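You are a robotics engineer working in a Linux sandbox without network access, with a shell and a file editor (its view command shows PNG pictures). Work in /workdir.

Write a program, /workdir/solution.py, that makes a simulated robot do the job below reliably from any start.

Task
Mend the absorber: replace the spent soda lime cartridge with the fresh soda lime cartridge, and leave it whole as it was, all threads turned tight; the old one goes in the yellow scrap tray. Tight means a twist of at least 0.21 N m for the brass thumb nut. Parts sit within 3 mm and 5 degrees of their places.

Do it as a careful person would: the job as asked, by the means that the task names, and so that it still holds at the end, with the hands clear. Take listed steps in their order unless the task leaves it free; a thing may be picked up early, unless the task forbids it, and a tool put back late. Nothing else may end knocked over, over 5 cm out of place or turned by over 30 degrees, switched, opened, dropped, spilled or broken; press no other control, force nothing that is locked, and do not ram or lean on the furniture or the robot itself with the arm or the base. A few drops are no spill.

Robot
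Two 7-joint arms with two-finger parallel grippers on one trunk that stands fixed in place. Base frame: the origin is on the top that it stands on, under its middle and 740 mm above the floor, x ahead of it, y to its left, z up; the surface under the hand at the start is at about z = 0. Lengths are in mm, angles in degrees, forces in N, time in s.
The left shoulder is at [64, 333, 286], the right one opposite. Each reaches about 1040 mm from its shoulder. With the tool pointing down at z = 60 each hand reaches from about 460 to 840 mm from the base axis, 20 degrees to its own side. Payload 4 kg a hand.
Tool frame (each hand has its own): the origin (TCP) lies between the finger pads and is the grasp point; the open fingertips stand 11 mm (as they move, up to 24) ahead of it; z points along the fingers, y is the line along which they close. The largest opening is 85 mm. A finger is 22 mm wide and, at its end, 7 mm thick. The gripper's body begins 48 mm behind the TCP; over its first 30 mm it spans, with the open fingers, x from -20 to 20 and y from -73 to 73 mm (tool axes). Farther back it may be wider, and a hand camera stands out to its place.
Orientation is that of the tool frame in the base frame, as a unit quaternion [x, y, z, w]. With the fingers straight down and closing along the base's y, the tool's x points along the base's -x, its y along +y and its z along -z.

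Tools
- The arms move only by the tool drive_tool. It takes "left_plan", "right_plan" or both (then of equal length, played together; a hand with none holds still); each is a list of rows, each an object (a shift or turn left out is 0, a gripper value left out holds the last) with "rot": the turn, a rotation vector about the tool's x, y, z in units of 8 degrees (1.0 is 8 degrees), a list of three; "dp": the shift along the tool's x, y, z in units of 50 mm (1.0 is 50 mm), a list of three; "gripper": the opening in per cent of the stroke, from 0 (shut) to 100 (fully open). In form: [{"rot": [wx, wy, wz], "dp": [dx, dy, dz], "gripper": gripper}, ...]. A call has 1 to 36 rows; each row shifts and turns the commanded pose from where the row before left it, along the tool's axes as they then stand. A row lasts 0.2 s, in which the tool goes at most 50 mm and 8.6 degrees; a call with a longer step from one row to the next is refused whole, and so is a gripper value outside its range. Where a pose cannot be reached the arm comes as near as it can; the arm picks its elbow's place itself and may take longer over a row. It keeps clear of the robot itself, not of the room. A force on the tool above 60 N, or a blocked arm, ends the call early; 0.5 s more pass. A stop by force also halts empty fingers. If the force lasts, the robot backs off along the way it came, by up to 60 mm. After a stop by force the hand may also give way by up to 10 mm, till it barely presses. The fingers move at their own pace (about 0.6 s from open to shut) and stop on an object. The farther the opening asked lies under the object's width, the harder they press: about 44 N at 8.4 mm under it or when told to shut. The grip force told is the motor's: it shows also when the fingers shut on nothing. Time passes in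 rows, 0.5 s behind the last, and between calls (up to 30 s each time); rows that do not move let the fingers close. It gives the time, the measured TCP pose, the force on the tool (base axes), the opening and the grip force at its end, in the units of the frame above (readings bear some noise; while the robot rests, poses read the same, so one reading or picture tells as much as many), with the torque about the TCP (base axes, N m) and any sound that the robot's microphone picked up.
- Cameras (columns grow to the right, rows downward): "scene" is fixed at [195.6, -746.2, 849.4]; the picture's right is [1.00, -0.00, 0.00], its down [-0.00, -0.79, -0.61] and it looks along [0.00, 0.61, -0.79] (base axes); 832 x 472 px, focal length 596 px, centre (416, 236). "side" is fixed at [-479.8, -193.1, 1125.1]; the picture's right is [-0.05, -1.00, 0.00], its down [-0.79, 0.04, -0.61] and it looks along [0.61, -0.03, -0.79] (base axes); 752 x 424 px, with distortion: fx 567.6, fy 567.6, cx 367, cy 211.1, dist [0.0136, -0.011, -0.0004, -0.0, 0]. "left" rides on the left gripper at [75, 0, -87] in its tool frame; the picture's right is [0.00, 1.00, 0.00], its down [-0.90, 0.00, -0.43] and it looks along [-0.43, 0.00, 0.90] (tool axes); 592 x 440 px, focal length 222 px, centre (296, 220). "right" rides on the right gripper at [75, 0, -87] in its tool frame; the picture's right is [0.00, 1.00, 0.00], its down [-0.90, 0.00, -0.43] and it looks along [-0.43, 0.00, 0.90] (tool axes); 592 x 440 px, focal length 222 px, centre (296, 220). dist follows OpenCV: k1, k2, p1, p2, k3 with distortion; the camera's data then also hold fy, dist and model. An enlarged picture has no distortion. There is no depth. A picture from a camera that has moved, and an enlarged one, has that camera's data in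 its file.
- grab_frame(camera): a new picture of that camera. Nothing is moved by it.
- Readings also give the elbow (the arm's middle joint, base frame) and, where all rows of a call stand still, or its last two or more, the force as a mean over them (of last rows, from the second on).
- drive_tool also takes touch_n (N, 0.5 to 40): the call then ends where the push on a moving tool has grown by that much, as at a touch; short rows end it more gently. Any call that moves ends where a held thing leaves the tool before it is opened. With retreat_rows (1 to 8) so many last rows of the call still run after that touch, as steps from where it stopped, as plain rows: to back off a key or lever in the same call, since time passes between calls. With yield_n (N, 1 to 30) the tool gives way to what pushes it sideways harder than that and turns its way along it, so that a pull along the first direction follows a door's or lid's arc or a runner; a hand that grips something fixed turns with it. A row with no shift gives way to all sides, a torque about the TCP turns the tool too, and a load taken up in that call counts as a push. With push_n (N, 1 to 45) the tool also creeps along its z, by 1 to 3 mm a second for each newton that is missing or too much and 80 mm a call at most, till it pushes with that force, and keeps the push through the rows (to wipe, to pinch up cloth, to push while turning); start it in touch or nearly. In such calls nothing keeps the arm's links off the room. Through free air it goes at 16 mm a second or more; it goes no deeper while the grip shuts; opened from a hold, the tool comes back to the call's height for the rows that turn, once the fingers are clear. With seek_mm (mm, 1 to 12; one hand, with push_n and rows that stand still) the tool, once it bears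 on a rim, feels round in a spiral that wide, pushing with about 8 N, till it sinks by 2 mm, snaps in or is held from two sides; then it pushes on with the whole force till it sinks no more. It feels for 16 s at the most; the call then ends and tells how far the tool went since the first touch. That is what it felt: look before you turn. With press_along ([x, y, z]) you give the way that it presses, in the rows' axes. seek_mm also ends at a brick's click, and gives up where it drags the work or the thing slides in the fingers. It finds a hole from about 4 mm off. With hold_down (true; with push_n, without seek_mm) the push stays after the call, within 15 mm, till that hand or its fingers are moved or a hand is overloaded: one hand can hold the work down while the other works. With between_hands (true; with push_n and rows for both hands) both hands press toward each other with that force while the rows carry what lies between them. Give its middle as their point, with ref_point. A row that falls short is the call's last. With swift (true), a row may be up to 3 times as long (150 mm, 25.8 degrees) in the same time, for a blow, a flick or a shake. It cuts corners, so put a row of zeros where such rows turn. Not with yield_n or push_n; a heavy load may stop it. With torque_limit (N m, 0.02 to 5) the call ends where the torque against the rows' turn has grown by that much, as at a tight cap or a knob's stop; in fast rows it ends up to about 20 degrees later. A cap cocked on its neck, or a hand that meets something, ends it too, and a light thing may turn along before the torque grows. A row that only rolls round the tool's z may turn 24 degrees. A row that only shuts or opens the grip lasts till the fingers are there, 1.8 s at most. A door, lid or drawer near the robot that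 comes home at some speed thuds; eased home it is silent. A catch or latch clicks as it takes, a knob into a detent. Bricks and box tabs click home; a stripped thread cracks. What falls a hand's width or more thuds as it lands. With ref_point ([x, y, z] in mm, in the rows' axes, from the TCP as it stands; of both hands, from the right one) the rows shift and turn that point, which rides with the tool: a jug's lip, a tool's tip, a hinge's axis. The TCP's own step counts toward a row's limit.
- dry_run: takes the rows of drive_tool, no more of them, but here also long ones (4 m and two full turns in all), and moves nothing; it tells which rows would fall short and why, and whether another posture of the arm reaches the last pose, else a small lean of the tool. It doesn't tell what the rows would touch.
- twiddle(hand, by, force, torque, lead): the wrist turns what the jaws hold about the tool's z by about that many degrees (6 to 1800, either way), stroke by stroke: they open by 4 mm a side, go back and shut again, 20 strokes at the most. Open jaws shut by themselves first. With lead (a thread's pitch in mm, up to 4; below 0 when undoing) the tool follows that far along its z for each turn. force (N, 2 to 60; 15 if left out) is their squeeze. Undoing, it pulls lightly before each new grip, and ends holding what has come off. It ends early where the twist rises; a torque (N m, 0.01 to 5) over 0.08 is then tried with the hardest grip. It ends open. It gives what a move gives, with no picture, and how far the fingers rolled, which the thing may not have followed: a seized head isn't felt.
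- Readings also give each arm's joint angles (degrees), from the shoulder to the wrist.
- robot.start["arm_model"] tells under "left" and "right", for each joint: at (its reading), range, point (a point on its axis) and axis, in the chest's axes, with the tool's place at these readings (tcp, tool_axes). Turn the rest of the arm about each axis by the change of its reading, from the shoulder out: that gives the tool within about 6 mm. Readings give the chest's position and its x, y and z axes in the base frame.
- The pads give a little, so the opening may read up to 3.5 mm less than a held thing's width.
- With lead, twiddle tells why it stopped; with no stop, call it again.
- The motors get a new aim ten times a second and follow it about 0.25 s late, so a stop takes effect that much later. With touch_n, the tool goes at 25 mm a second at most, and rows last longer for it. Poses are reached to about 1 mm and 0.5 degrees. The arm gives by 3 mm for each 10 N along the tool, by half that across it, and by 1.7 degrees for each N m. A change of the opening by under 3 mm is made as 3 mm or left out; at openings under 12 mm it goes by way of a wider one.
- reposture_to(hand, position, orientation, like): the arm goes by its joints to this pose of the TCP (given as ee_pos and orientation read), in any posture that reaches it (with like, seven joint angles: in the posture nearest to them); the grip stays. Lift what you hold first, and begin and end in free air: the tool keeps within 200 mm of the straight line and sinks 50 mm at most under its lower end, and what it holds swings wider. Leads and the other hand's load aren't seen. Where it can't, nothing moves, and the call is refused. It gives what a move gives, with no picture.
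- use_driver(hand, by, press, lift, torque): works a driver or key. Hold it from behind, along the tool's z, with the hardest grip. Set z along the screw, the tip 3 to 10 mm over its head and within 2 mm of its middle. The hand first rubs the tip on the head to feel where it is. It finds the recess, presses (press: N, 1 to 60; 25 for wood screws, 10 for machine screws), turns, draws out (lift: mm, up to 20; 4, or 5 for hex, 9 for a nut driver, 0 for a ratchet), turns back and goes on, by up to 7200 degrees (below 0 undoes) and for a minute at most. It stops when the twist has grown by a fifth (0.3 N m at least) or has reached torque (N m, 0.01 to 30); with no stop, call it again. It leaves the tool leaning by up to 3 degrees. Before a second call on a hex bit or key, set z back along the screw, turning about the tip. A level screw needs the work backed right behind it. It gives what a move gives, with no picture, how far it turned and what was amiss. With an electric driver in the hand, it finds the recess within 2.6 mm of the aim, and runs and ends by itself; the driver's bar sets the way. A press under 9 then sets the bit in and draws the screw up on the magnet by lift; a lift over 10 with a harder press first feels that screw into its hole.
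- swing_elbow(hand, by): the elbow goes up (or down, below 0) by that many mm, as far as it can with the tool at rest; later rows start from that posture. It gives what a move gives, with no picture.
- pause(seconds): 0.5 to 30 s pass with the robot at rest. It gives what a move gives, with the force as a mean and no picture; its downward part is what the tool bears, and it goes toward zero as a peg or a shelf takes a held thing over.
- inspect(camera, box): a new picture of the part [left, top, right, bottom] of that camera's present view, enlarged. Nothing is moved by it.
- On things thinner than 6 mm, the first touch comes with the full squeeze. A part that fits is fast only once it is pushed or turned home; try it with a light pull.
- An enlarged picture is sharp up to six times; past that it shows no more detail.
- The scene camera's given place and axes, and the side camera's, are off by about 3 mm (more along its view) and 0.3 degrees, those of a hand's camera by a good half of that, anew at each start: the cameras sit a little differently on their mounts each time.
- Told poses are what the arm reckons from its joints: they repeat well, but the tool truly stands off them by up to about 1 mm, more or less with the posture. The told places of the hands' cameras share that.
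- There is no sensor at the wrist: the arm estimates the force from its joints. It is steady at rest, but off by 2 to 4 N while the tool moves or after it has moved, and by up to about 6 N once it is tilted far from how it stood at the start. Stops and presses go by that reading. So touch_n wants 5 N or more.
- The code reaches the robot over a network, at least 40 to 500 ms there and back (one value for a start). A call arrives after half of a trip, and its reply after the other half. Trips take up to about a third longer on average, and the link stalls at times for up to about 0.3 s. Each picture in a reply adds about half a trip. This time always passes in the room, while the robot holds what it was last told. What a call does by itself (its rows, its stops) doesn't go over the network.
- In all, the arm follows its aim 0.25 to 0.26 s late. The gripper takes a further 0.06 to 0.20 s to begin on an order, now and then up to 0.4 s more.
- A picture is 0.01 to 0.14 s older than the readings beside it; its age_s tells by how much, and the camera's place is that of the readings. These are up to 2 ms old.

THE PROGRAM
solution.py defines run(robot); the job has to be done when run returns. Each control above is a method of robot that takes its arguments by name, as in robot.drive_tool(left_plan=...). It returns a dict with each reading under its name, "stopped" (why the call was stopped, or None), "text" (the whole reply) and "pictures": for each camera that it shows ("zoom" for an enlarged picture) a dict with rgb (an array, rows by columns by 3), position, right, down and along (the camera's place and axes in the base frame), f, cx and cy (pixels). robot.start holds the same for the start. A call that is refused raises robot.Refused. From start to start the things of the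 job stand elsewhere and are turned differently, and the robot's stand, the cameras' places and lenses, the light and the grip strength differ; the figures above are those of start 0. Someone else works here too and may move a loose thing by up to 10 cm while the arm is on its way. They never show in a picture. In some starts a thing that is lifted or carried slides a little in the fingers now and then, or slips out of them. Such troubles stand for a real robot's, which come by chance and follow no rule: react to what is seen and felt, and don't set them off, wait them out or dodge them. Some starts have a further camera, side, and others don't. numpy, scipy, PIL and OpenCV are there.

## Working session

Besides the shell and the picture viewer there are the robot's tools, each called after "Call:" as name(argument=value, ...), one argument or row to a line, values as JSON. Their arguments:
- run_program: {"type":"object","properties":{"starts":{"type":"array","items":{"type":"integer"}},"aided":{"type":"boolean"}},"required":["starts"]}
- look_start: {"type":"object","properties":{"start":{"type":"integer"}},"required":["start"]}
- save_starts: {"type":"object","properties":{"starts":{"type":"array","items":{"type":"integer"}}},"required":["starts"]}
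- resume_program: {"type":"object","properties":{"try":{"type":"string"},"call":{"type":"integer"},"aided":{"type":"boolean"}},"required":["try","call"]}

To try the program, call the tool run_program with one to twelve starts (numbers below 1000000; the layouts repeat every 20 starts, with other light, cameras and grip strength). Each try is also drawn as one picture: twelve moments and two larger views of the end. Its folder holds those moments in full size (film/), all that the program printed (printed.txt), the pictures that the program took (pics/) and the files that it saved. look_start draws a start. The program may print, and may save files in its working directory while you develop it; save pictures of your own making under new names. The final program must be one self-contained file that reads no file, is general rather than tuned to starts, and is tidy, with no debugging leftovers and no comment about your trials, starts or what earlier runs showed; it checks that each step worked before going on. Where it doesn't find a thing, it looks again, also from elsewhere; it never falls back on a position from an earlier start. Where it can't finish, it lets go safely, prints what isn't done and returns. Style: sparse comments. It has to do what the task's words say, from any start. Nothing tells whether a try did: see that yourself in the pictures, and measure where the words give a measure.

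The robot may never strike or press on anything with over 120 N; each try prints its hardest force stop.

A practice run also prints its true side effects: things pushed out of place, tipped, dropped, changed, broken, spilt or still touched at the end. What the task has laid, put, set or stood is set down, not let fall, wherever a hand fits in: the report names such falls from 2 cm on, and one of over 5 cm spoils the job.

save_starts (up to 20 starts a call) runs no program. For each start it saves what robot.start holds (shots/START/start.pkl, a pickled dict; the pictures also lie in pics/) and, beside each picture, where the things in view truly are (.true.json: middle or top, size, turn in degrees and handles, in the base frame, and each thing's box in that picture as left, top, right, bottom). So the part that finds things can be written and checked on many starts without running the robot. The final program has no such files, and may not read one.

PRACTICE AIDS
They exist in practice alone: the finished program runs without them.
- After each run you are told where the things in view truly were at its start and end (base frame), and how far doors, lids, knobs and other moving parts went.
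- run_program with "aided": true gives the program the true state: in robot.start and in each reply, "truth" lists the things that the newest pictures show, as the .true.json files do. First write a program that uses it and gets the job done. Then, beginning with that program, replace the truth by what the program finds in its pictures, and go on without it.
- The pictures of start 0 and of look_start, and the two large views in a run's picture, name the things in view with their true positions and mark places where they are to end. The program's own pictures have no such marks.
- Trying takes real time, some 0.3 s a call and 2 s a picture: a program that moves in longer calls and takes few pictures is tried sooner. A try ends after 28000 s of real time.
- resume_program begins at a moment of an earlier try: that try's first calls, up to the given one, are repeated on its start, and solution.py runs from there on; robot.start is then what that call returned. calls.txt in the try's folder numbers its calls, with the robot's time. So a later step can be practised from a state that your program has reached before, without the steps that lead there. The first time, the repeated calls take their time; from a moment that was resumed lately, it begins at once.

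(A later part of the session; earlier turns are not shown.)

```bash
cd /workdir && cat src/c_vision.py
```

```text
# ---------------------------------------------------------------- pictures

OPPONENT = np.array([[1, 1, 1], [3, -3, 0], [1.5, 1.5, -3]], np.float32).T / 3
EDGE_GAIN = np.float32([1, 2.5, 2.5])


class View:
    """A picture and its camera. Colours are logarithms: light, red over green, yellow over blue.

    table is the table's colour; screens are spheres (x, y, z, radius) that hide what lies behind them.
    """

    def __init__(self, picture, shift=0.0, table=None, screens=np.zeros((0, 4))):
        self.eye = np.asarray(picture['position'], float) + shift
        self.axes = np.array([picture['right'], picture['down'], picture['along']], float)
        self.f, self.centre = picture['f'], np.array([picture['cx'], picture['cy']]) - 0.5
        self.colour = np.log(picture['rgb'].astype(np.float32) + 6) @ OPPONENT
        self.chroma = cv2.GaussianBlur(self.colour[..., 1:], (0, 0), 1.0)
        self.table, self.screens, self.fields = table, screens, {}

    def project(self, points):
        seen = (points - self.eye) @ self.axes.T
        depth = seen[..., 2:]
        return np.where(depth > 20, self.centre + self.f * seen[..., :2] / np.maximum(depth, 20), -1e4)

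    def normals(self, points, ways):
        return unit(self.project(points + 0.1 * ways) - self.project(points))[..., ::-1] * (1, -1)

    def on_level(self, pixel, z):
        ray = np.append((pixel - self.centre) / self.f, 1) @ self.axes
        return self.eye + ray * (z - self.eye[2]) / ray[2]

    def range(self, point):
        return max((point - self.eye) @ self.axes[2], 0.6 * length(point - self.eye))

    def inside(self, pixels):
        return ((pixels > 1) & (pixels < np.array(self.colour.shape[1::-1]) - 2)).all(-1)

    def shown(self, points):
        centres, radii = self.screens[:, :3] - self.eye, self.screens[:, 3]
        along = unit(points - self.eye) @ centres.T
        hidden = (along ** 2 > length(centres) ** 2 - radii ** 2) & (along > 0) & (along < length(points - self.eye)[:, None])
        return self.inside(self.project(points)) & ~hidden.any(1)

    @staticmethod
    def sample(image, pixels):
        maps = pixels.reshape(-1, pixels.shape[-2], 2).astype(np.float32)
        parts = [cv2.remap(image, maps[i:i + 30000], None, cv2.INTER_LINEAR) for i in range(0, len(maps), 30000)]
        return np.concatenate(parts).reshape(pixels.shape[:-1] + image.shape[2:])

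    def usual_chroma(self, points):
        """The commonest colour at the points; None if few of them are in the picture."""
        pixels = self.project(points)
        chroma = self.sample(self.chroma, pixels)[self.inside(pixels)]
        if len(chroma) < 30:
            return None
        near = length(chroma[:, None] - chroma) < 0.05
        return np.median(chroma[near[near.sum(1).argmax()]], 0)

    def tinted(self, points, tint):
        """Which points have this colour over the table's."""
        if tint is None:
            return np.ones(points.shape[:-1])
        pixels = self.project(points)
        off = length(self.sample(self.chroma, pixels) - self.table - tint)
        return (off < max(0.6 * np.hypot(*tint), 0.08)) & self.inside(pixels)

    def field(self, blur):
        """For each pixel the doubled angle of its edge as a vector, of length near 1 on a clear edge."""
        blur = round(max(blur, 1.0) * 2) / 2
        if blur not in self.fields:
            smooth = cv2.GaussianBlur(self.colour * EDGE_GAIN, (0, 0), max(blur / 2, 0.8))
            dx, dy = (cv2.Sobel(smooth, -1, *order) / 8 for order in ((1, 0), (0, 1)))
            power = (dx * dx + dy * dy).sum(2, keepdims=True) + (0.03 / max(blur / 2, 1.2)) ** 2
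            doubled = np.dstack([(dx * dx - dy * dy).sum(2), 2 * (dx * dy).sum(2)]) / power
            self.fields[blur] = cv2.GaussianBlur(doubled, (0, 0), blur / 3)
        return self.fields[blur]

    def agreement(self, points, ways, within, balanced=False):
        """How well the picture's edges run along each outline, within so many mm: 0 by chance, 1 at best.

        Balanced, its rarer directions weigh more, so that no straight edge passes for a round thing on its side.
        """
        field = self.field(within * self.f / self.range(points.reshape(-1, 3).mean(0)))
        x, y = np.moveaxis(self.normals(points, ways), -1, 0)
        weights = np.stack([x * x - y * y, 2 * x * y], -1)
        if balanced:
            mean = weights.mean(-2, keepdims=True)
            weights = (weights - 0.9 * mean) / (1 - 0.9 * (mean ** 2).sum(-1, keepdims=True))
        return (self.sample(field, self.project(points)) * weights).sum(-1).mean(-1)

    def likeness(self, thing, points, ways, patch, within):
        """The agreement of what shows of an outline, less if that is under half or the patch has another colour."""
        shown, open_patch = self.shown(points), self.shown(patch)
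        if not shown.any() or not open_patch.any():
            return 0.0
        trust = min(2 * shown.mean(), 1) * self.tinted(patch[open_patch], thing.tint).mean() ** 0.5
        return trust * self.agreement(points[shown], ways[shown], within, not thing.period)

    def nearest_edges(self, pixels, normals, reach):
        """For each pixel, how far along its normal the likeliest edge lies, and a weight."""
        offsets = np.linspace(-reach, reach, 25)
        smooth = cv2.GaussianBlur(self.colour * EDGE_GAIN, (0, 0), max(reach / 10, 0.7))
        strip = pixels[:, None] + offsets[:, None] * normals[:, None]
        half = max(reach / 12, 0.6) * normals[:, None]
        strength = length(self.sample(smooth, strip + half) - self.sample(smooth, strip - half))
        middle = strength[:, 1:-1]
        peaks = np.where((middle >= strength[:, :-2]) & (middle >= strength[:, 2:]), middle / (middle + 0.05), 0)
        peaks = peaks * np.exp(-(offsets[1:-1] / reach) ** 2)
        rows, best = np.arange(len(pixels)), peaks.argmax(1) + 1
        before, at, after = (strength[rows, best + k] for k in (-1, 0, 1))
        between = np.clip(0.5 * (after - before) / np.maximum(2 * at - before - after, 1e-6), -0.5, 0.5)
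        return offsets[best] + between * reach / 12, peaks.max(1) * self.inside(strip).all(1)

    def purple_spot(self):
        """The middle pixel and the area of the largest purple patch."""
        red, yellow = self.chroma[..., 0], self.chroma[..., 1]
        mask = (red > 0.18) & (yellow < -0.1) & (self.colour[..., 0] > 3.3)
        count, _, stats, middles = cv2.connectedComponentsWithStats(mask.astype(np.uint8))
        if count < 2:
            return None, 0
        best = 1 + stats[1:, cv2.CC_STAT_AREA].argmax()
        return middles[best], stats[best, cv2.CC_STAT_AREA]


def fit(draw, slack, reaches):
    """The parameters, from zero, that lay the drawn outlines on the pictures' edges.

    draw(parameters) lists (view, places, directions); slack is how far each parameter may well be
    off, and reaches are the mm within which edges are sought, round by round.
    """
    slack = np.array(slack, float)
    values = np.zeros(len(slack))
    for reach in reaches:
        moved = [draw((values + nudge) * slack) for nudge in 0.01 * np.eye(len(slack))]
        rates, gaps, weights = [], [], []
        for k, (view, points, ways) in enumerate(draw(values * slack)):
            pixels, normals = view.project(points), view.normals(points, ways)
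            span = max(reach * view.f / view.range(points.mean(0)), 2.5)
            gap, weight = view.nearest_edges(pixels, normals, span)
            shifts = [((view.project(other[k][1]) - pixels) * normals).sum(1) for other in moved]
            rates.append(100 * np.array(shifts).T / span)
            gaps.append(gap / span)
            weights.append(weight)
        rates, gaps, weights = np.concatenate(rates), np.concatenate(gaps), np.concatenate(weights)
        step = np.zeros(len(slack))
        for width in (0.8, 0.5, 0.3, 0.2, 0.2):
            weighted = rates.T * weights / (1 + ((gaps - rates @ step) / width) ** 2)
            step = np.linalg.solve(weighted @ rates + 0.3 * np.eye(len(step)), weighted @ gaps - 0.3 * values)
        values += step
    return values * slack


def refine(views, thing, foot, axes, step, rise=0.0, hinges=()):
    """The (score, foot, axes) fitted from a guess within step; it may also rise, and turn by about the hinges."""
    outlines = [thing.model.outline((view.eye - foot) @ axes) for view in views]
    hinges = np.array([3 * UP * bool(thing.period), *hinges])

    def placed(p):
        return foot + p[:3], turn(p[3:] @ hinges) @ axes

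    def draw(p):
        origin, turned = placed(p)
        return [(view, origin + points @ turned.T, ways @ turned.T) for view, (points, ways) in zip(views, outlines)]

    values = fit(draw, [step, step, rise] + [1] * len(hinges), step * np.array([1.5, 1, 0.7, 0.5, 0.4]))
    origin, turned = placed(values)
    patch = origin + thing.tinted_points(turned)
    scores = [view.likeness(thing, points, ways, patch, step / 2) for view, points, ways in draw(values)]
    return np.mean(sorted(scores)[-2:]), origin, turned


def search(views, thing, guesses, turns, step, pivot=0.0, **freedom):
    """The (score, foot, axes) that fits best, from guesses, step apart, of the point that is pivot above its foot."""
    scores, axis = np.zeros((len(turns), len(guesses))), np.zeros(3)
    for row, axes in zip(scores, turns):
        if length(axes[:, 2] - axis) > 0.1:
            axis = axes[:, 2]
            patches = guesses[:, None] - pivot * axis + thing.tinted_points(axes)
            shares = [view.tinted(patches, thing.tint).mean(1) for view in views]
        points, ways = thing.model.top_view(axes)
        points, ways = (points - pivot * UP) @ axes.T, ways @ axes.T
        for view, share in zip(views, shares):
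            likely = share > 0.3
            if likely.any():
                outlines = guesses[likely, None] + points
                row[likely] += share[likely] ** 0.5 * view.agreement(outlines, ways, step, not thing.period)
    found = []
    for _ in range(4):
        k, i = np.unravel_index(scores.argmax(), scores.shape)
        if found and scores[k, i] <= 0.05:
            break
        found.append(refine(views, thing, guesses[i] - pivot * turns[k][:, 2], turns[k], step, **freedom))
        scores[:, length(guesses - guesses[i]) < 2.5 * step] = 0
    return max(found, key=lambda result: result[0])
```

```bash
cd /workdir && cat src/d_arm.py
```

```text
# ---------------------------------------------------------------- arms
# A pose is (x, y, z, yaw, tilt): yaw is the heading of the camera's side of the hand, and tilt
# swings the fingers toward that side about their closing line, which stays level.

UPPER_ARM, FOREARM, WRIST_TO_TCP = 421.0, 314.0, 310.0
ROLL_RANGE, ELBOW_SWAY, LEG_ROLL = 152.0, 22.0, 70.0
OUT_OF_REACH = -1000.0


def rod(a, b, radius):
    """The distance function of a round-ended rod."""
    a, b = np.asarray(a, float), np.asarray(b, float)

    def distance(points):
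        t = np.clip((points - a) @ (b - a) / ((b - a) @ (b - a)), 0, 1)
        return length(points - a - t[..., None] * (b - a)) - radius
    return distance


BODY = [TRUNK.distance, rod((0, 0, 110), (-175, 0, 750), 26), rod((-160, -50, 900), (-160, 50, 900), 110)]


def tool_axes(poses):
    ahead, tilt = flat(poses[..., 3]), np.radians(poses[..., 4])[..., None]
    x = ahead * np.cos(tilt) + UP * np.sin(tilt)
    z = ahead * np.sin(tilt) - UP * np.cos(tilt)
    return np.stack([x, np.cross(z, x), z], -1)


def righting_tilt(axes, axis):
    """The tilt at which a tool, now with these axes, would bring the axis of its load upright."""
    up = axis @ axes
    return np.degrees(np.arctan2(up[..., 0], -up[..., 2]))


def pose_of(point, yaw, tilt=0.0):
    return np.array([point[0], point[1], point[2], yaw, tilt], float)


def raised(pose, by):
    return pose + np.array([0, 0, by, 0, 0])


def line(a, b, step=30.0, spin=7.5):
    """Poses from a (left out) to b."""
    d = b - a
    count = int(np.ceil(max(length(d[:3]) / step, np.hypot(d[3], d[4]) / spin, 1e-6)))
    return a + d * np.arange(1, count + 1)[:, None] / count


def fingertip(opening):
    """How far the fingers reach ahead of the TCP."""
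    return np.sqrt(57.15 ** 2 - (opening / 2 - 5) ** 2) - 32.7


def hand_spheres(opening):
    """The hand as rows of (x, y, z, radius) in the tool frame."""
    half, tip = opening / 2, fingertip(opening)
    spheres = [(0, 0, -100, 42), (-28, 0, -85, 22), (88, 0, -88, 22), (55, 0, -102, 12), (0, 0, -310, 62)]
    spheres += [(0, 0, z, 40) for z in range(-135, -280, -35)]
    spheres += [(62, y, -147, 25) for y in (-30, 0, 30)] + [(0, y, -70, 23) for y in (-40, -15, 15, 40)]
    for side in SIDES:
        spheres += [(x, side * (half + 4), tip - back, 5) for x in (-6, 6) for back in (5, 14, 23, 32)]
        for t in np.linspace(0, 1, 4):
            y, z = (half + 12) * (1 - t) + 60 * t, (tip - 42) * (1 - t) - 70 * t
            spheres += [(x, side * y, z, 12) for x in (-6, 6)]
    return np.array(spheres, float)


class Link:
    """The robot and its newest readings."""

    def __init__(self, robot):
        self.robot, self.reading = robot, dict(robot.start)

    def call(self, name, **arguments):
        try:
            reply = getattr(self.robot, name)(**arguments)
        except self.robot.Refused as refusal:
            raise Setback(f'{name} was refused: {refusal}')
        self.reading.update(reply)
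        return reply


class Camera:
    """A camera; a hand's rides with its arm, and its place on the mount can be corrected."""

    def __init__(self, link, name, arm=None):
        self.link, self.name, self.arm = link, name, arm
        self.start = View(link.robot.start['pictures'][name])
        self.origin, self.axes = self.mount()
        self.shift, self.table = np.zeros(3), None

    def mount(self):
        return (self.arm.position, self.arm.axes) if self.arm else (np.zeros(3), np.eye(3))

    def look(self, point=None, span=0.0):
        """A picture of so many mm round the point, or of the whole view."""
        origin, axes = self.mount()
        size = np.array(self.start.colour.shape[1::-1], float)
        middle, half = size / 2, size / 2 - 2
        if point is not None:
            then = self.origin + self.axes @ axes.T @ (point - origin)
            half = half * np.clip(span * self.start.f / self.start.range(then) / half[1], 1 / 6, 1)
            middle = np.clip(self.start.project(then), half + 1, size - half - 1)
        box = np.r_[middle - half, middle + half].tolist()
        picture = self.link.call('inspect', camera=self.name, box=box)['pictures']['zoom']
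        screens = hand_spheres(self.arm.opening) if self.arm else np.zeros((0, 4))
        screens = screens[screens[:, 2] > -80]
        return View(picture, axes @ self.shift, self.table, np.c_[origin + screens[:, :3] @ axes.T, screens[:, 3]])


class Arm:
    def __init__(self, link, side):
        self.link, self.side = link, side
        model = link.reading['arm_model'][side]
        self.shoulder = link.reading['chest position'] + at_height(model['point'][0], model['point'][1][2])
        self.roll_sign = np.sign(model['axis'][6][2])
        self.outward = 90.0 * np.sign(self.shoulder[1])
        self.camera = Camera(link, side, self)
        self.rest = pose_of(at_height(self.shoulder + 300 * flat(self.outward), 400), self.outward)
        self.rest[3] += np.clip(self.roll(self.pose), -130, 130)
        self.load = None
        self.anchor()

    def read(self, name):
        return np.asarray(self.link.reading[f'{self.side}_{name}'], float)

    @property
    def position(self):
        return self.read('ee_pos')

    @property
    def axes(self):
        return Rotation.from_quat(self.read('orientation')).as_matrix()

    @property
    def opening(self):
        return float(self.read('gripper_width'))

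    @property
    def pose(self):
        """The measured pose, its yaw counted the way that the wrist is wound."""
        axes = self.axes
        yaw = heading(axes[:, 1]) + 90
        tilt = np.degrees(np.arctan2(axes[:, 2] @ flat(yaw), -axes[2, 2]))
        wound = self.bearing(self.position) + self.roll_sign * self.read('joint angles')[6]
        return pose_of(self.position, wound + wrap(yaw - wound), tilt)

    def holds(self, part):
        return abs(self.opening - part.width) < 4.5 and self.read('grip_force') > 4

    def bearing(self, points):
        return heading(points[..., :3] - self.shoulder)

    def roll(self, poses):
        return poses[..., 3] - self.bearing(poses)

    def poses_at(self, point, yaws, tilt=0.0):
        """Poses at the point, their yaws brought into the wrist's range."""
        bearing = self.bearing(point)
        return np.array([pose_of(point, bearing + wrap(yaw - bearing), tilt) for yaw in yaws])

    def take_up(self, part):
        """Makes the part its load; the pads have turned it square to them."""
        middle, axis, closing = part.middle, part.axes[:, 2], self.axes[:, 1]
        skew = wrap(np.degrees(np.arcsin(np.clip(axis @ closing, -1, 1))), 90)
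        part.axes = turn(skew * unit(np.cross(closing, axis))) @ part.axes
        part.foot = part.foot + middle - part.middle
        self.load = part

    def load_poses(self, point, yaws, tilt):
        """Poses that rest the load on the point."""
        poses = self.poses_at(point, yaws, tilt)
        turned = tool_axes(poses) @ self.axes.T
        poses[:, :2] -= (turned @ (self.load.middle - self.position))[:, :2]
        poses[:, 2] -= ((self.load.rims - self.position) @ turned[0, 2]).min()
        return poses

    # Planning

    def posture(self, poses):
        """The wrist, the elbow (on top and swayed either way), and the play left in the joints."""
        axes = tool_axes(poses)
        wrist = poses[:, :3] - WRIST_TO_TCP * axes[:, :, 2]
        span, along = length(wrist - self.shoulder), unit(wrist - self.shoulder)
        sideways = unit(np.cross(UP, along))
        near = (UPPER_ARM ** 2 - FOREARM ** 2 + span ** 2) / (2 * span)
        high = np.sqrt(np.maximum(UPPER_ARM ** 2 - near ** 2, 0))[:, None]
        outs = [np.cross(along, sideways) * np.cos(a) + sideways * np.sin(a) for a in np.radians([0, -ELBOW_SWAY, ELBOW_SWAY])]
        elbows = [self.shoulder + along * near[:, None] + high * out for out in outs]
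        forearm = unit(wrist - elbows[0])
        hinge = np.cross(forearm, axes[:, :, 2])
        bend = np.degrees(np.arctan2(length(hinge), (forearm * axes[:, :, 2]).sum(1)))
        roll = np.degrees(np.arctan2((hinge * axes[:, :, 0]).sum(1), -(hinge * axes[:, :, 1]).sum(1)))
        roll = self.roll(poses) + wrap(roll - self.roll(poses))
        play = np.min([span - 275, 712 - span, 2 * (bend - 22), 2 * (106 - bend), 2 * (ROLL_RANGE - np.abs(roll)),
                       100 * ((unit(hinge) * sideways).sum(1) - 0.4)], 0)
        return wrist, elbows, play

    def shapes(self, pose):
        (wrist,), elbows, _ = self.posture(pose[None])
        outer = self.shoulder + 55 * flat(self.bearing(wrist) + self.outward)
        return [rod(at_height(self.shoulder, 0), self.shoulder, 50), rod(self.shoulder, outer, 50),
                rod(outer, elbows[0][0], 55), rod(elbows[0][0], wrist, 58), rod(wrist, pose[:3], 75)]

    def margins(self, poses, spheres, shapes):
        """For each pose, the least gap between the arm and the shapes, and the play left in the joints."""
        wrist, elbows, play = self.posture(poses)
        hand = poses[:, None, :3] + np.einsum('nij,mj->nmi', tool_axes(poses), spheres[:, :3])
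        t = np.linspace(0.25, 1, 4)[:, None]
        links = [end + t * (elbow[:, None] - end) for elbow in elbows for end in (wrist[:, None], self.shoulder)]
        centres = np.concatenate([hand] + links, 1)
        radii = np.r_[spheres[:, 3], np.full(4 * len(links), 55.0)]
        gap = (rod(at_height(self.shoulder, 0), self.shoulder, 55)(hand) - spheres[:, 3]).min(1)
        for shape in shapes:
            gap = np.minimum(gap, (shape(centres) - radii).min(1))
        return np.c_[gap, play]

    def clearance(self, poses, spheres, shapes):
        gap, play = self.margins(poses, spheres, shapes).T
        return np.where(play > 0, gap, OUT_OF_REACH)

    def polar(self, poses):
        """Poses as (bearing, radius, z, roll, tilt) round the arm's own foot."""
        return np.stack([self.bearing(poses), apart(poses, self.shoulder), poses[..., 2], self.roll(poses), poses[..., 4]], -1)

    def cartesian(self, polar):
        bearing, radius, z, roll, tilt = polar.T
        return np.c_[(self.shoulder + radius[:, None] * flat(bearing))[:, :2], z, bearing + roll, tilt]

    def arc(self, a, b, step):
        """Poses from polar a (left out) to polar b, about a step apart."""
        d = b - a
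        far = max(np.hypot(np.radians(d[0]) * max(a[1], b[1]), length(d[1:3])), 4.5 * np.hypot(d[0] + d[3], d[4]))
        return self.cartesian(a + d * np.linspace(0, 1, int(far // step) + 2)[1:, None])

    def route(self, start, goal, spheres, shapes, floor):
        """The legs of a short clear way that rises to the floor before it goes across. None if there is none."""
        ends = self.margins(np.array([start, goal]), spheres, shapes)
        if ends[1, 0] < 0:
            return None
        needed = np.minimum((15, -8), ends.min(0) - 2)
        a, b = self.polar(start), self.polar(goal)
        columns = [[end + (0, 0, by, 0, 0) for by in np.r_[0, (floor - end[2]) % 25 + np.arange(0, 300, 25)]] for end in (a, b)]
        chance = np.random.default_rng(0).uniform
        vias = a + chance(0, 1, (150, 5)) * (b - a) + chance(-1, 1, (150, 5)) * (10, 0, 0, 40, 0)
        vias[:, 1:3] = chance((300, max(floor, 140)), (680, 430), (150, 2))
        nodes = np.vstack(columns + [vias])
        column = np.repeat([0, 1, 2], [len(columns[0]), len(columns[1]), len(vias)])
        usable = (self.margins(self.cartesian(nodes), spheres, shapes) >= needed).all(1)
        low = np.maximum(floor - np.minimum(nodes[:, 2], nodes[:, 2, None]), 0) * (column != column[:, None])
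        cost = (30 + length((nodes[:, None] - nodes) * (8, 1, 1, 2, 3))) * (1 + low / 4)
        cost[~usable], cost[:, ~usable] = np.inf, np.inf
        checked, last = set(), len(columns[0])
        while len(checked) < 300:
            total, before = dijkstra(cost, indices=0, return_predecessors=True)
            if np.isinf(total[last]):
                break
            path = [last]
            while path[0]:
                path.insert(0, before[path[0]])
            edges = list(zip(path, path[1:]))
            if checked.issuperset(edges):
                poses = np.vstack([self.arc(nodes[i], nodes[j], 35) for i, j in edges])
                rolled = np.cumsum(np.abs(np.diff(self.roll(np.vstack([start, poses])))))
                return np.split(poses, np.flatnonzero(np.diff(rolled // LEG_ROLL)) + 1)
            for i, j in set(edges) - checked:
                checked.add((i, j))
                if (self.margins(self.arc(nodes[i], nodes[j], 12), spheres, shapes) < needed).any():
                    cost[i, j] = np.inf
                    cost[i] += 40
                    cost[:, j] += 40
        return None

    # Moving. The rows are steps from the commanded pose, which is tracked as the aim.

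    def anchor(self):
        self.aim, self.aim_axes = self.position, self.axes

    def rows_through(self, poses):
        rows = []
        for point, axes in zip(poses[:, :3], tool_axes(poses)):
            shift = self.aim_axes.T @ (point - self.aim)
            spin = Rotation.from_matrix(self.aim_axes.T @ axes).as_rotvec(degrees=True)
            count = int(np.ceil(max(length(shift) / 49, length(spin) / 8.5, 1e-6)))
            for k in range(count):
                step = turn(spin * k / count).T @ shift
                rows.append({'dp': (step / count / 50).tolist(), 'rot': (spin / count / 8).tolist()})
            self.aim, self.aim_axes = point.copy(), axes
        return rows

    def roll_rows(self, by, rise=0.0):
        """Rows that add to the yaw of the upright tool."""
        count = int(np.ceil(abs(by) / 13.5))
        self.aim, self.aim_axes = self.aim - rise * self.aim_axes[:, 2], self.aim_axes @ turn(-by * UP)
        return [{'rot': [0, 0, float(-by / count / 8)], 'dp': [0, 0, float(-rise / count / 50)]}] * count

    @staticmethod
    def grip_row(opening):
        return {'gripper': float(min(100 * opening / FULL_OPENING, 100))}

    def drive(self, rows, **guards):
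        """One call of the robot; the load's place goes along with the tool."""
        origin, axes = self.position, self.axes
        stopped = self.link.call('drive_tool', **{f'{self.side}_plan': rows}, **guards)['stopped']
        if self.load:
            moved = self.axes @ axes.T
            self.load.foot, self.load.axes = self.position + moved @ (self.load.foot - origin), moved @ self.load.axes
        return stopped

    def play(self, rows, tied=False, **guards):
        """Runs the rows and returns why they were stopped, or None. Tied to fixed work, the tool stands off its aim."""
        for first in range(0, len(rows), 36):
            stopped = self.drive(rows[first:first + 36], **guards)
            if stopped:
                self.anchor()
                return stopped
        miss = self.position - self.aim
        twist = Rotation.from_matrix(self.aim_axes.T @ self.axes).as_rotvec(degrees=True)
        if 'push_n' in guards or (not tied and (length(miss) > 4 or length(twist) > 3)):
            self.anchor()
        elif not tied:
            self.aim, self.aim_axes = self.aim + 0.25 * miss, self.aim_axes @ turn(0.25 * twist)
        return None

    def grip(self, opening):
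        self.play([self.grip_row(opening)], tied=True)

    def slide(self, goal, step=15.0, **guards):
        """A straight move. A touch leaves the aim on its line, as far along as the tool got."""
        start = pose_of(self.aim, *self.pose[3:])
        stopped = self.play(self.rows_through(line(start, goal, step)), **guards)
        if stopped and "row's line" in stopped:
            way = unit(goal[:3] - start[:3])
            self.aim = start[:3] + way * ((self.position - start[:3]) @ way)
        return stopped

    def settle(self, goal, within=0.5):
        """Nudges the tool until it stands at the goal."""
        for _ in range(4):
            miss = self.pose - goal
            if length(miss[:2]) <= within and abs(miss[2]) <= 2 * within and np.abs(miss[3:]).max() < within:
                return
            self.aim = (self.aim + self.position) / 2
            self.slide(goal)

    def lift_elbow(self):
        """Rolling the hand sways the elbow; this puts it back on top."""
        top = self.posture(self.pose[None])[1][0][0]
        if length(top - self.read('elbow')) > 60:
            self.link.call('swing_elbow', hand=self.side, by=float(top[2] - self.read('elbow')[2] + 10))
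            self.anchor()

    def travel(self, legs, opening=None):
        for leg in legs:
            self.lift_elbow()
            rows = self.rows_through(leg)
            if opening is not None:
                rows[0].update(self.grip_row(opening))
            stopped = self.play(rows)
            if stopped or length(self.position - leg[-1, :3]) > 12 or np.abs(self.pose - leg[-1])[3:].max() > 6:
                raise Setback(stopped or 'the arm fell short')
        self.lift_elbow()
```

```bash
cd /workdir && sed -n 1,420p src/e_job.py
```

```text
# ---------------------------------------------------------------- the job

SEEN, GLIMPSED = 0.45, 0.3       # scores of a close and of a far sighting
GOOD_GAP, LEAST_GAP = 12.0, 1.0
TRAVEL_Z = 85.0                  # nothing passes lower over the table
LOOKOUT_Z = 330.0                # clears the leaflet wherever it stands
TILTS = (0, -12, 12, -24, 24, -34, 34, 46)
STROKE = 200.0
LOOSE_GAP = 0.45                 # one nut run fully down alone would tip the lid
TIGHT_TORQUES = (0.36,) * 6 + (0.32,) * 3 + (0.28,) * 3


class Place:
    """Where a part stands: on the 'table', in the 'tray' or in its 'seat' on the absorber.

    lead is the height over which the seat guides it, hover the height at which it is clear.
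    """

    def __init__(self, kind, foot, yaw=0.0, lead=0.0):
        self.kind, self.foot, self.yaw, self.lead = kind, foot, yaw, lead
        self.hover = {'table': 25, 'tray': 45, 'seat': STUD_Z + 12 - foot[2]}[kind]


class Job:
    def __init__(self, robot):
        self.link = Link(robot)
        self.arms = [Arm(self.link, side) for side in ('left', 'right')]
        self.scene = Camera(self.link, 'scene')
        self.main = self.arm = None
        self.surveys, self.blocked = [], []
        self.absorber = Thing('absorber', ABSORBER, period=360)
        self.leaflet = Thing('leaflet', SHEET, GREY, (110, 0), period=360)
        self.tray = Thing('scrap tray', TRAY, YELLOW, (48, 20), period=180)
        self.spent = Part('spent cartridge', SPENT, PURPLE, (10, 68), 52, 56, 9, 20, 20)
        self.fresh = Part('fresh cartridge', FRESH, GREY, (15, 68), 52, 56, 9, 20, 20)
        self.ring = Part('seal ring', RING, BLUE, (24.5, 12), 22.5, 56, 4, 16, 10, most_lean=45)
        self.lid = Part('clamp lid', LID, GREY, (21, 12), 38.5, 24, 10, 20, 12, most_lean=23, period=180)
        self.nuts = [Part('thumb nut', NUT, BRASS, (9, 15), 27, 27.3, 7.3, 16.7, 10) for _ in SIDES]
        self.lid_place = Thing('place kept for the lid', LID)
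        self.loose = [self.tray, self.spent, self.fresh, self.ring, self.lid] + self.nuts

    # Getting about

    def shapes(self, arm, without=()):
        """What the arm must keep clear of; the working arm will have made way."""
        other, = (a for a in self.arms if a is not arm)
        things = [t for t in [self.absorber, self.leaflet] + self.loose if t.foot is not None and t not in without]
        return BODY + other.shapes(other.rest if other is self.arm else other.pose) + [t.distance for t in things]

    def spheres(self, arm, opening):
        """The hand and what it holds."""
        if arm.load is None:
            return hand_spheres(opening)
        points = arm.load.foot + arm.load.model.edges[::len(arm.load.model.edges) // 50, 0] @ arm.load.axes.T
        return np.vstack([hand_spheres(arm.opening), np.c_[(points - arm.position) @ arm.axes, np.full(len(points), 3)]])

    def way(self, arm, goal, opening=None):
        load = arm.load
        floor = 0 if apart(arm.position, goal) < 30 else TRAVEL_Z + (load.hold if load else 24)
        if self.leaflet.foot is None:
            floor = min(goal[2], LOOKOUT_Z)
        return arm.route(arm.pose, goal, self.spheres(arm, opening or arm.opening), self.shapes(arm, [load]), floor)

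    def go(self, goal, opening=None, arm=None):
        """Takes the working arm to the pose by a clear way."""
        arm = arm or self.arm
        legs = self.way(arm, goal, opening)
        if legs is None:
            raise Setback('there is no clear way')
        arm.travel(legs, opening)

    def use(self, arm):
        """Makes this the working arm and puts the other to rest."""
        other, = (a for a in self.arms if a is not arm)
        if apart(other.position, other.rest) > 20:
            self.go(other.rest, arm=other)
        self.arm = arm

    def open_poses(self, point, heights, tilts=(0, -20, 20, -35, 35), least=1):
        """Clear poses of the working arm over the point, at the first height and tilt that has enough."""
        arm = self.arm
        for tilt in tilts:
            for z in heights:
                poses = arm.poses_at(at_height(point, z), arm.bearing(point) + np.arange(-120, 121, 20), tilt)
                poses = poses[arm.clearance(poses, hand_spheres(FULL_OPENING), self.shapes(arm)) > 15]
                if len(poses) >= least:
                    return poses
        return np.zeros((0, 5))

    def three_sides(self, points, heights, **options):
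        """Three poses, rolled far apart, over the first of the points that has room for them."""
        arm = self.arm
        for point in points:
            poses = self.open_poses(point, heights, least=6, **options)
            if len(poses):
                poses = poses[[0, len(poses) // 2, -1]]
                return poses if arm.roll(arm.pose) < arm.roll(poses[1]) else poses[::-1]
        raise Setback('there is no room to look from three sides')

    # Finding things

    def purple_places(self):
        """Rough places of the spent cartridge: from the first pictures, then with the arms out of the way."""
        def places(views):
            spots = [(*view.purple_spot(), view) for view in views]
            for pixel, area, view in sorted(spots, key=lambda spot: -spot[1]):
                if area > 10:
                    point = view.on_level(pixel, 62)
                    yield at_height(point, 0) + 20 * flat(heading(point - view.eye))

        yield from places([View(picture) for picture in self.link.robot.start['pictures'].values()])
        for arm in self.arms:
            self.use(arm)
            yield from places([self.scene.look()])
            for pose in self.open_poses(arm.shoulder + 450 * flat(-arm.outward / 2), [350])[::6]:
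                self.go(pose)
                yield from places([arm.camera.look()])

    def find_absorber(self):
        absorber = self.absorber
        for rough in self.purple_places():
            arm = max(self.arms, key=lambda a: apart(a.shoulder, rough))
            if apart(arm.shoulder, rough) > 700 or rough[0] < 0:
                continue
            self.use(arm)
            poses = self.open_poses(rough, [LOOKOUT_Z])
            for pose in poses[np.argsort(np.abs(arm.roll(poses)))][::5]:
                self.go(pose, FULL_OPENING)
                view = arm.camera.look()
                score, foot, axes = search([view], absorber, disc(rough, 60, 4), absorber.turns(4), 4)
                if score > SEEN:
                    absorber.foot, absorber.axes, absorber.model = foot, axes, ABSORBER_BODY
                    self.main = arm
                    self.note_table(arm.camera, view)
                    self.surveys.append(view)
                    self.seat_parts()
                    return
        raise Trouble('the absorber was not found')

    def note_table(self, camera, view):
        """Takes the table's colour, as this camera sees it, from round the absorber."""
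        around = disc(self.absorber.foot, 260, 15)
        chroma = view.usual_chroma(around[self.absorber.distance(around) > 20])
        if camera.table is None:
            camera.table = chroma
        view.table = camera.table

    def seat(self, part):
        absorber = self.absorber
        if part in self.nuts:
            stud = absorber.foot + SIDES[self.nuts.index(part)] * STUD_OFFSET * absorber.axes[:, 0]
            return Place('seat', at_height(stud, THREAD_Z), absorber.yaw, STUD_Z - THREAD_Z)
        z, lead = {self.ring: (RING_Z, 8), self.lid: (LID_Z, STUD_Z - LID_Z)}.get(part, (DECK_Z, 8))
        return Place('seat', at_height(absorber.foot, z), absorber.yaw, lead)

    def seat_parts(self):
        for part in [self.spent, self.ring, self.lid] + self.nuts:
            part.foot, part.axes = self.seat(part).foot, self.absorber.axes
        for nut in self.nuts:
            nut.foot[2] = NUT_Z

    def calibrate(self):
        """Views of the clamp from three sides give both its place and the camera's on its mount."""
        arm, absorber = self.main, self.absorber
        views, mounts = [], []
        for pose in self.three_sides([absorber.foot], [200, 240, 280], tilts=[0]):
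            self.go(pose)
            self.surveys.append(arm.camera.look())
            views.append(arm.camera.look(at_height(absorber.foot, NUT_Z), 80))
            mounts.append(arm.axes)
        outlines = [ABSORBER_TOP.outline((view.eye - absorber.foot) @ absorber.axes) for view in views]

        def draw(p):
            axes = turn(p[2] * UP) @ absorber.axes
            return [(view, absorber.foot + at_height(p, 0) - mount @ p[3:] + points @ axes.T, ways @ axes.T)
                    for view, mount, (points, ways) in zip(views, mounts, outlines)]

        p = fit(draw, (4, 4, 2, 3, 3, 3), (6, 4, 3, 2, 1, 0.7, 0.7))
        if min(view.agreement(points, ways, 1) for view, points, ways in draw(p)) < SEEN:
            raise Setback('the clamp was not seen from three sides')
        absorber.foot, absorber.axes = absorber.foot + at_height(p, 0), turn(p[2] * UP) @ absorber.axes
        arm.camera.shift = arm.camera.shift + p[3:]
        self.seat_parts()

    def find_leaflet(self):
        """The leaflet stands behind the valves; unseen, it is taken to stand as near as it can."""
        absorber, leaflet = self.absorber, self.leaflet
        slope = turn((SHEET_SLOPE, 0, 0))
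        middles = absorber.foot + disc(np.array([0, 290, SHEET_MIDDLE_Z]), 230, 9) @ absorber.axes.T
        turns = [absorber.axes @ turn(yaw * UP) @ slope for yaw in range(-36, 37, 3)]
        score, foot, axes = search(self.surveys, leaflet, middles, turns, 9)
        if score < GLIMPSED:
            foot, axes = absorber.foot + absorber.axes @ (0, 215, SHEET_MIDDLE_Z), absorber.axes @ slope
        leaflet.foot, leaflet.axes, leaflet.model = foot, axes, SHEET_STAND

    def ground(self, points, thing):
        """The points let down to what the thing could stand on: the table, the deck or the tray's floor."""
        points = points * (1, 1, 0)
        points[self.absorber.distance(points + (DECK_Z - 1) * UP) < 0, 2] = DECK_Z
        if self.tray.foot is not None and thing is not self.tray:
            points[self.tray.distance(points + 10 * UP) < 0, 2] = TRAY_FLOOR_Z
        return points

    def spot(self, thing, views, wrong=()):
        """Searches whole pictures for the thing, away from the wrong places."""
        model, step = thing.model, 5 if thing is self.tray else 3
        astray = thing.foot is not None and thing is not self.tray
        feet = self.ground(disc(self.absorber.foot, 520, step), thing)
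        if astray:
            feet = np.vstack([feet] + [disc(self.absorber.foot + z * UP, 70, step) for z in range(60, 136, 15)])
        taken = [t.distance for t in [TRUNK, self.leaflet] + self.nuts if t is not thing]
        taken += [rod(point - 40 * UP, point + 40 * UP, 5) for point in wrong]
        feet = feet[np.min([shape(feet + 8 * UP) for shape in taken], 0) > 10]
        found = [search(views, thing, feet, thing.turns(), step)]
        if astray and thing.most_lean > 90:
            lying = thing.turns(lean=90)[:12]
            found.append(search(views, thing, feet + model.radius * UP, lying, step, model.height / 2))
        return thing.adopt(found, SEEN if thing is self.tray and len(views) == 1 else GLIMPSED)

    def look_past_load(self, *window):
        view, load = self.arm.camera.look(*window), self.arm.load
        if load:
            middles = load.foot + np.outer((0.25, 0.75), load.model.height * load.axes[:, 2])
            view.screens = np.vstack([view.screens, np.c_[middles, np.full(2, load.model.radius + 3)]])
        return view

    def sight(self, thing):
        """A close look for the thing near its last place."""
        model = thing.model
        view = self.look_past_load(thing.foot + 0.7 * model.height * thing.axes[:, 2], model.radius + 22)
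        on_absorber = thing.base[2] > DECK_Z - 5
        feet = disc(thing.foot, 6 if on_absorber else 30, 2)
        turns = [thing.axes] if thing.fallen else thing.turns()
        return thing.adopt([search([view], thing, feet, turns, 2, rise=3 * on_absorber)], SEEN)

    def study(self, part):
        """Looks at the part from three sides, to tell how it lies."""
        self.use(self.main)
        model, middle, views = part.model, part.middle, []
        stands = np.linspace(middle, self.absorber.foot, 4)
        for pose in self.three_sides(stands, middle[2] + np.array([130, 170, 220])):
            self.go(pose, FULL_OPENING)
            views.append(self.arm.camera.look(middle, model.radius + 35))
        step, found = min(model.radius / 5, 4), []
        guesses = np.vstack([disc(middle + z * step * UP, 7 * step, step) for z in np.arange(-7.5, 8, 1.5)])
        guesses = guesses[guesses[:, 2] > 0]
        for lean in np.arange(0, part.most_lean + 1, 22.5):
            turns, hinges = part.turns(8, lean), 10 * np.eye(3)
            _, part.foot, part.axes = search(views, part, guesses, turns, step, model.height / 2, rise=step, hinges=hinges)
            found.append(self.rested(views, part))
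        part.foot, part.axes = middle - model.height / 2 * UP, np.eye(3)
        twins = [nut for nut in self.nuts if part in self.nuts and nut is not part]
        return part.adopt(found, SEEN) and all(length(nut.middle - part.middle) > 10 for nut in twins)

    def rested(self, views, part):
        """Fits the part once more, level and on the ground where it nearly is so."""
        level = abs(wrap(part.lean, 180)) < 7
        if level:
            part.axes = turn(part.yaw * UP) @ turn((180 * (part.lean > 90), 0, 0))
        gap = part.base - self.ground(part.base[None], part)[0]
        foot, rise = (part.foot - gap, 0) if length(gap) < 6 else (part.foot, 2)
        score, foot, axes = refine(views, part, foot, part.axes, 2, rise, () if level else 4 * np.eye(3))
        return score + 0.04 * level, foot, axes

    def lookouts(self, point):
        """Pictures from above the point, from all round the absorber, and of the whole scene."""
        arm = self.arm
        around = [self.absorber.foot + 170 * flat(self.absorber.yaw + angle) for angle in (180, 270, 0)]
        for stand in [point] + around:
            poses = self.open_poses(stand, [200, 260, 320])
            for pose in poses[np.argsort(np.abs(arm.roll(poses) - arm.roll(arm.pose)))][::8]:
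                try:
                    self.go(pose, None if arm.load else FULL_OPENING)
                except Setback:
                    continue
                yield self.look_past_load()
        view = self.scene.look(self.absorber.foot, 350)
        self.note_table(self.scene, view)
        if view.table is not None:
            yield view

    def hunt(self, thing):
        if not self.arm.load:
            self.use(self.main)
        views, wrong = [], []
        for view in self.lookouts(self.absorber.foot if thing.foot is None else thing.foot):
            views.append(view)
            for batch in (views[-1:], views[-3:]):
                if self.spot(thing, batch, wrong):
                    guess = thing.middle
                    if thing is self.tray or self.study(thing):
                        return
                    wrong.append(guess)
        raise Trouble(f'the {thing.name} was not found')

    def survey(self):
        self.attempt(self.find_absorber)
        self.attempt(self.calibrate)
        self.find_leaflet()
        other, = (a for a in self.arms if a is not self.main)
        self.note_table(other.camera, other.camera.start)
        for thing in (self.tray, self.fresh):
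            if not self.spot(thing, self.surveys):
                self.attempt(self.hunt, thing)
        place = self.next_move(self.lid, None)[0]
        self.lid_place.foot, self.lid_place.axes = place.foot, turn(place.yaw * UP)

    # Choosing grips and places

    def gaps(self, arm, part, base, poses):
        """The least gap on the way down to each pose that holds the part over this base."""
        beneath = [t for t in self.loose if t.foot is not None and t.foot[2] < base[2] - 3
                   and apart(t.foot, base) < t.model.radius]
        shapes, spheres = self.shapes(arm, beneath + [part]), hand_spheres(part.spread)
        top = STUD_Z + 12 if apart(base, self.absorber.foot) < STUD_OFFSET + 6 else TRAVEL_Z
        return np.min([arm.clearance(raised(poses, by), spheres, shapes) for by in (0, 20, 45, top - base[2])], 0)

    def grips(self, arm, part, foot, yaws, tilt):
        """Poses that hold the part standing at foot, and their gaps."""
        poses = arm.poses_at(foot + part.hold * UP, yaws, tilt)
        if part.hold > part.model.height:
            poses[:, :3] += min(abs(tilt) / 10, 2) * UP - 0.44 * (tilt - np.clip(tilt, -24, 24)) * flat(poses[:, 3])
        return poses, self.gaps(arm, part, foot, poses)

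    def fallen_grip(self, part):
        """The arm and pose that take a fallen part: across its axis, leaning toward its top, or else by its ends."""
        axis, waist, options = part.axes[:, 2], part.hold - 18, []
        bite = min(part.girth / 5, waist - 1.5)
        holds = [(0, part.girth)] + ([(90, part.model.height)] if abs(axis[2]) < 0.3 else [])
        for (askance, part.width), arm, tilt in product(holds, self.arms, TILTS):
            poses = arm.poses_at(part.foot + waist * axis, heading(axis) + np.arange(0, 360, 15), tilt)
            axes, tip = tool_axes(poses), fingertip(part.width)
            poses[:, :3] -= axes @ (-abs(axis[2]) * tilt / 6, 0, tip - bite)
            poses[:, 2] = np.maximum(poses[:, 2], part.base[2] + 3 + np.abs(axes[0, 2]) @ (HALF_PAD, 0, tip))
            gaps = self.gaps(arm, part, part.base, poses)
            skews = np.abs(np.degrees(np.arcsin(np.abs(axes[:, :, 1] @ axis).clip(0, 1))) - askance)
            righting = askance + (not askance) * righting_tilt(axes, axis)
            worth = (np.minimum(gaps, 15) - np.abs(righting - np.clip(righting, -24, 34)) / 2
                     - 0.7 * skews - abs(tilt) / 10 - 8 * (arm is not self.main))
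            options += [(worth[i], part.width, arm, poses[i]) for i in np.flatnonzero((gaps > LEAST_GAP) & (skews < 23))]
        for _, part.width, arm, pose in sorted(options, key=lambda option: -option[0])[:8]:
            if self.way(arm, raised(pose, 50), part.spread):
                return arm, pose
        raise Trouble(f'there is no room to pick the {part.name} up')

    def plan(self, part, source, target, least):
        """The (gap, arm, pose to take, pose to put) that best moves the part; None if no gap exceeds the least."""
        upright = 'seat' in (source.kind, target.kind) and part not in (self.spent, self.fresh)
        steps, period, options = np.arange(0, 360, 15), part.period or 15, []
        mismatch = np.where((steps[:, None] - steps) % period, np.inf, 8 * (steps % period > 0))
        for arm in [self.main] if target.kind == 'seat' or upright else self.arms:
            for tilt in (0,) if upright else TILTS:
                takes, take_gaps = self.grips(arm, part, source.foot, source.yaw + steps, tilt)
                if take_gaps.max() <= least:
                    continue
                puts, put_gaps = self.grips(arm, part, target.foot, target.yaw + steps, tilt)
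                gaps = np.minimum(np.minimum(take_gaps[:, None], put_gaps), 25)
                first, second = arm.roll(takes)[:, None], arm.roll(puts)
                rolling = np.abs(first - arm.roll(arm.pose)) + np.abs(second - first) + np.abs(first) + np.abs(second)
                worth = (gaps + np.minimum(take_gaps[:, None] + put_gaps, 60) / 5 - mismatch
                         - rolling / 80 - abs(tilt) / 6 - 8 * (arm is not self.main))
                i, j = np.unravel_index(worth.argmax(), worth.shape)
                if gaps[i, j] > least and np.isfinite(worth[i, j]):
                    options.append((worth[i, j], gaps[i, j], arm, takes[i], puts[j]))
        for _, gap, arm, take, put in sorted(options, key=lambda option: -option[0])[:3]:
            ends = raised(take, source.hover), raised(put, target.hover)
            if arm.route(*ends, hand_spheres(part.width), self.shapes(arm, [part]), TRAVEL_Z + part.hold):
                return gap, arm, take, put
        return None

    def free_places(self, part, near, count=30):
        """Bare places on the table that the main arm can reach, the handiest first."""
        arm, absorber = self.main, self.absorber
        shapes = self.shapes(arm, [part])
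        spots = disc(absorber.foot, 420, 18)
        inside = (spots - absorber.foot) @ absorber.axes[:, 1] > part.model.radius + 40 - TABLE_EDGE
        inside &= (spots[:, 0] > -30) & (np.abs(apart(spots, arm.shoulder) - 490) < 230)
        spots = spots[inside & (self.leaflet.distance(spots) > 30)]
        reach = np.max([arm.clearance(np.c_[spots + part.hold * UP, arm.bearing(spots) + roll, 0 * spots[:, 0]],
                                      hand_spheres(part.spread), shapes) for roll in range(-150, 151, 60)], 0)
        tall = [TRUNK.distance, self.leaflet.distance] + [a.shapes(a.rest)[0] for a in self.arms]
        leeway = np.min([shape(spots + 40 * UP) for shape in tall], 0)
        stretch = np.maximum(np.abs(apart(spots, arm.shoulder) - 470) - 110, 0)
        handy = np.minimum(reach, 25) + 0.3 * np.minimum(leeway, 130) - 0.1 * apart(spots, near) - 0.15 * stretch
        rim, options = part.model.tops[::3, 0], []
        bulk = np.vstack([rim, rim * (1, 1, 0), rim[::3] * (0.4, 0.4, 0)])
        shapes += tall + [rod(foot, foot + UP, 30) for foot in self.blocked]
        shapes += [self.lid_place.distance] if part in self.nuts and self.lid.foot[2] > DECK_Z else []
        for axes in part.turns(45):
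            points = spots[:, None] + bulk @ (absorber.axes @ axes).T
            room = np.min([shape(points).min(1) for shape in shapes], 0)
            bare = np.any([view.tinted(points * (1, 1, 0), (0, 0)) for view in self.surveys], 0).mean(1)
            worth = handy + np.minimum(room, 45) + 60 * bare
            options += [(worth[i], Place('table', spots[i], heading(absorber.axes @ axes[:, 0])))
                        for i in np.flatnonzero((room > 14) & (reach > LEAST_GAP))]
        chosen = []
        for _, place in sorted(options, key=lambda option: -option[0]):
            if len(chosen) < count and all(apart(place.foot, p.foot) > 40 or place.yaw != p.yaw for p in chosen):
                chosen.append(place)
        return chosen

    def place_of(self, part):
        seated = part.foot[2] > DECK_Z - 5 and apart(part.foot, self.absorber.foot) < STUD_OFFSET + 6
        return Place('seat' if seated else 'table', part.foot, part.yaw)

    def next_move(self, part, target):
        """The next (place, arm, pose to take, pose to put); by way of the table where no grip serves both ends."""
        source = self.place_of(part)
        direct = target and self.plan(part, source, target, LEAST_GAP)
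        gap, move = (direct[0], (target, *direct[1:])) if direct else (LEAST_GAP - 3, None)
        for place in self.free_places(part, (part.foot + target.foot) / 2 if target else part.foot):
            if gap >= GOOD_GAP:
                break
            there = self.plan(part, source, place, gap + 3)
            onward = there and self.plan(part, place, target or self.seat(part), gap + 3)
            if onward:
                gap, move = min(there[0], onward[0]), (place, *there[1:])
        if move is None:
```

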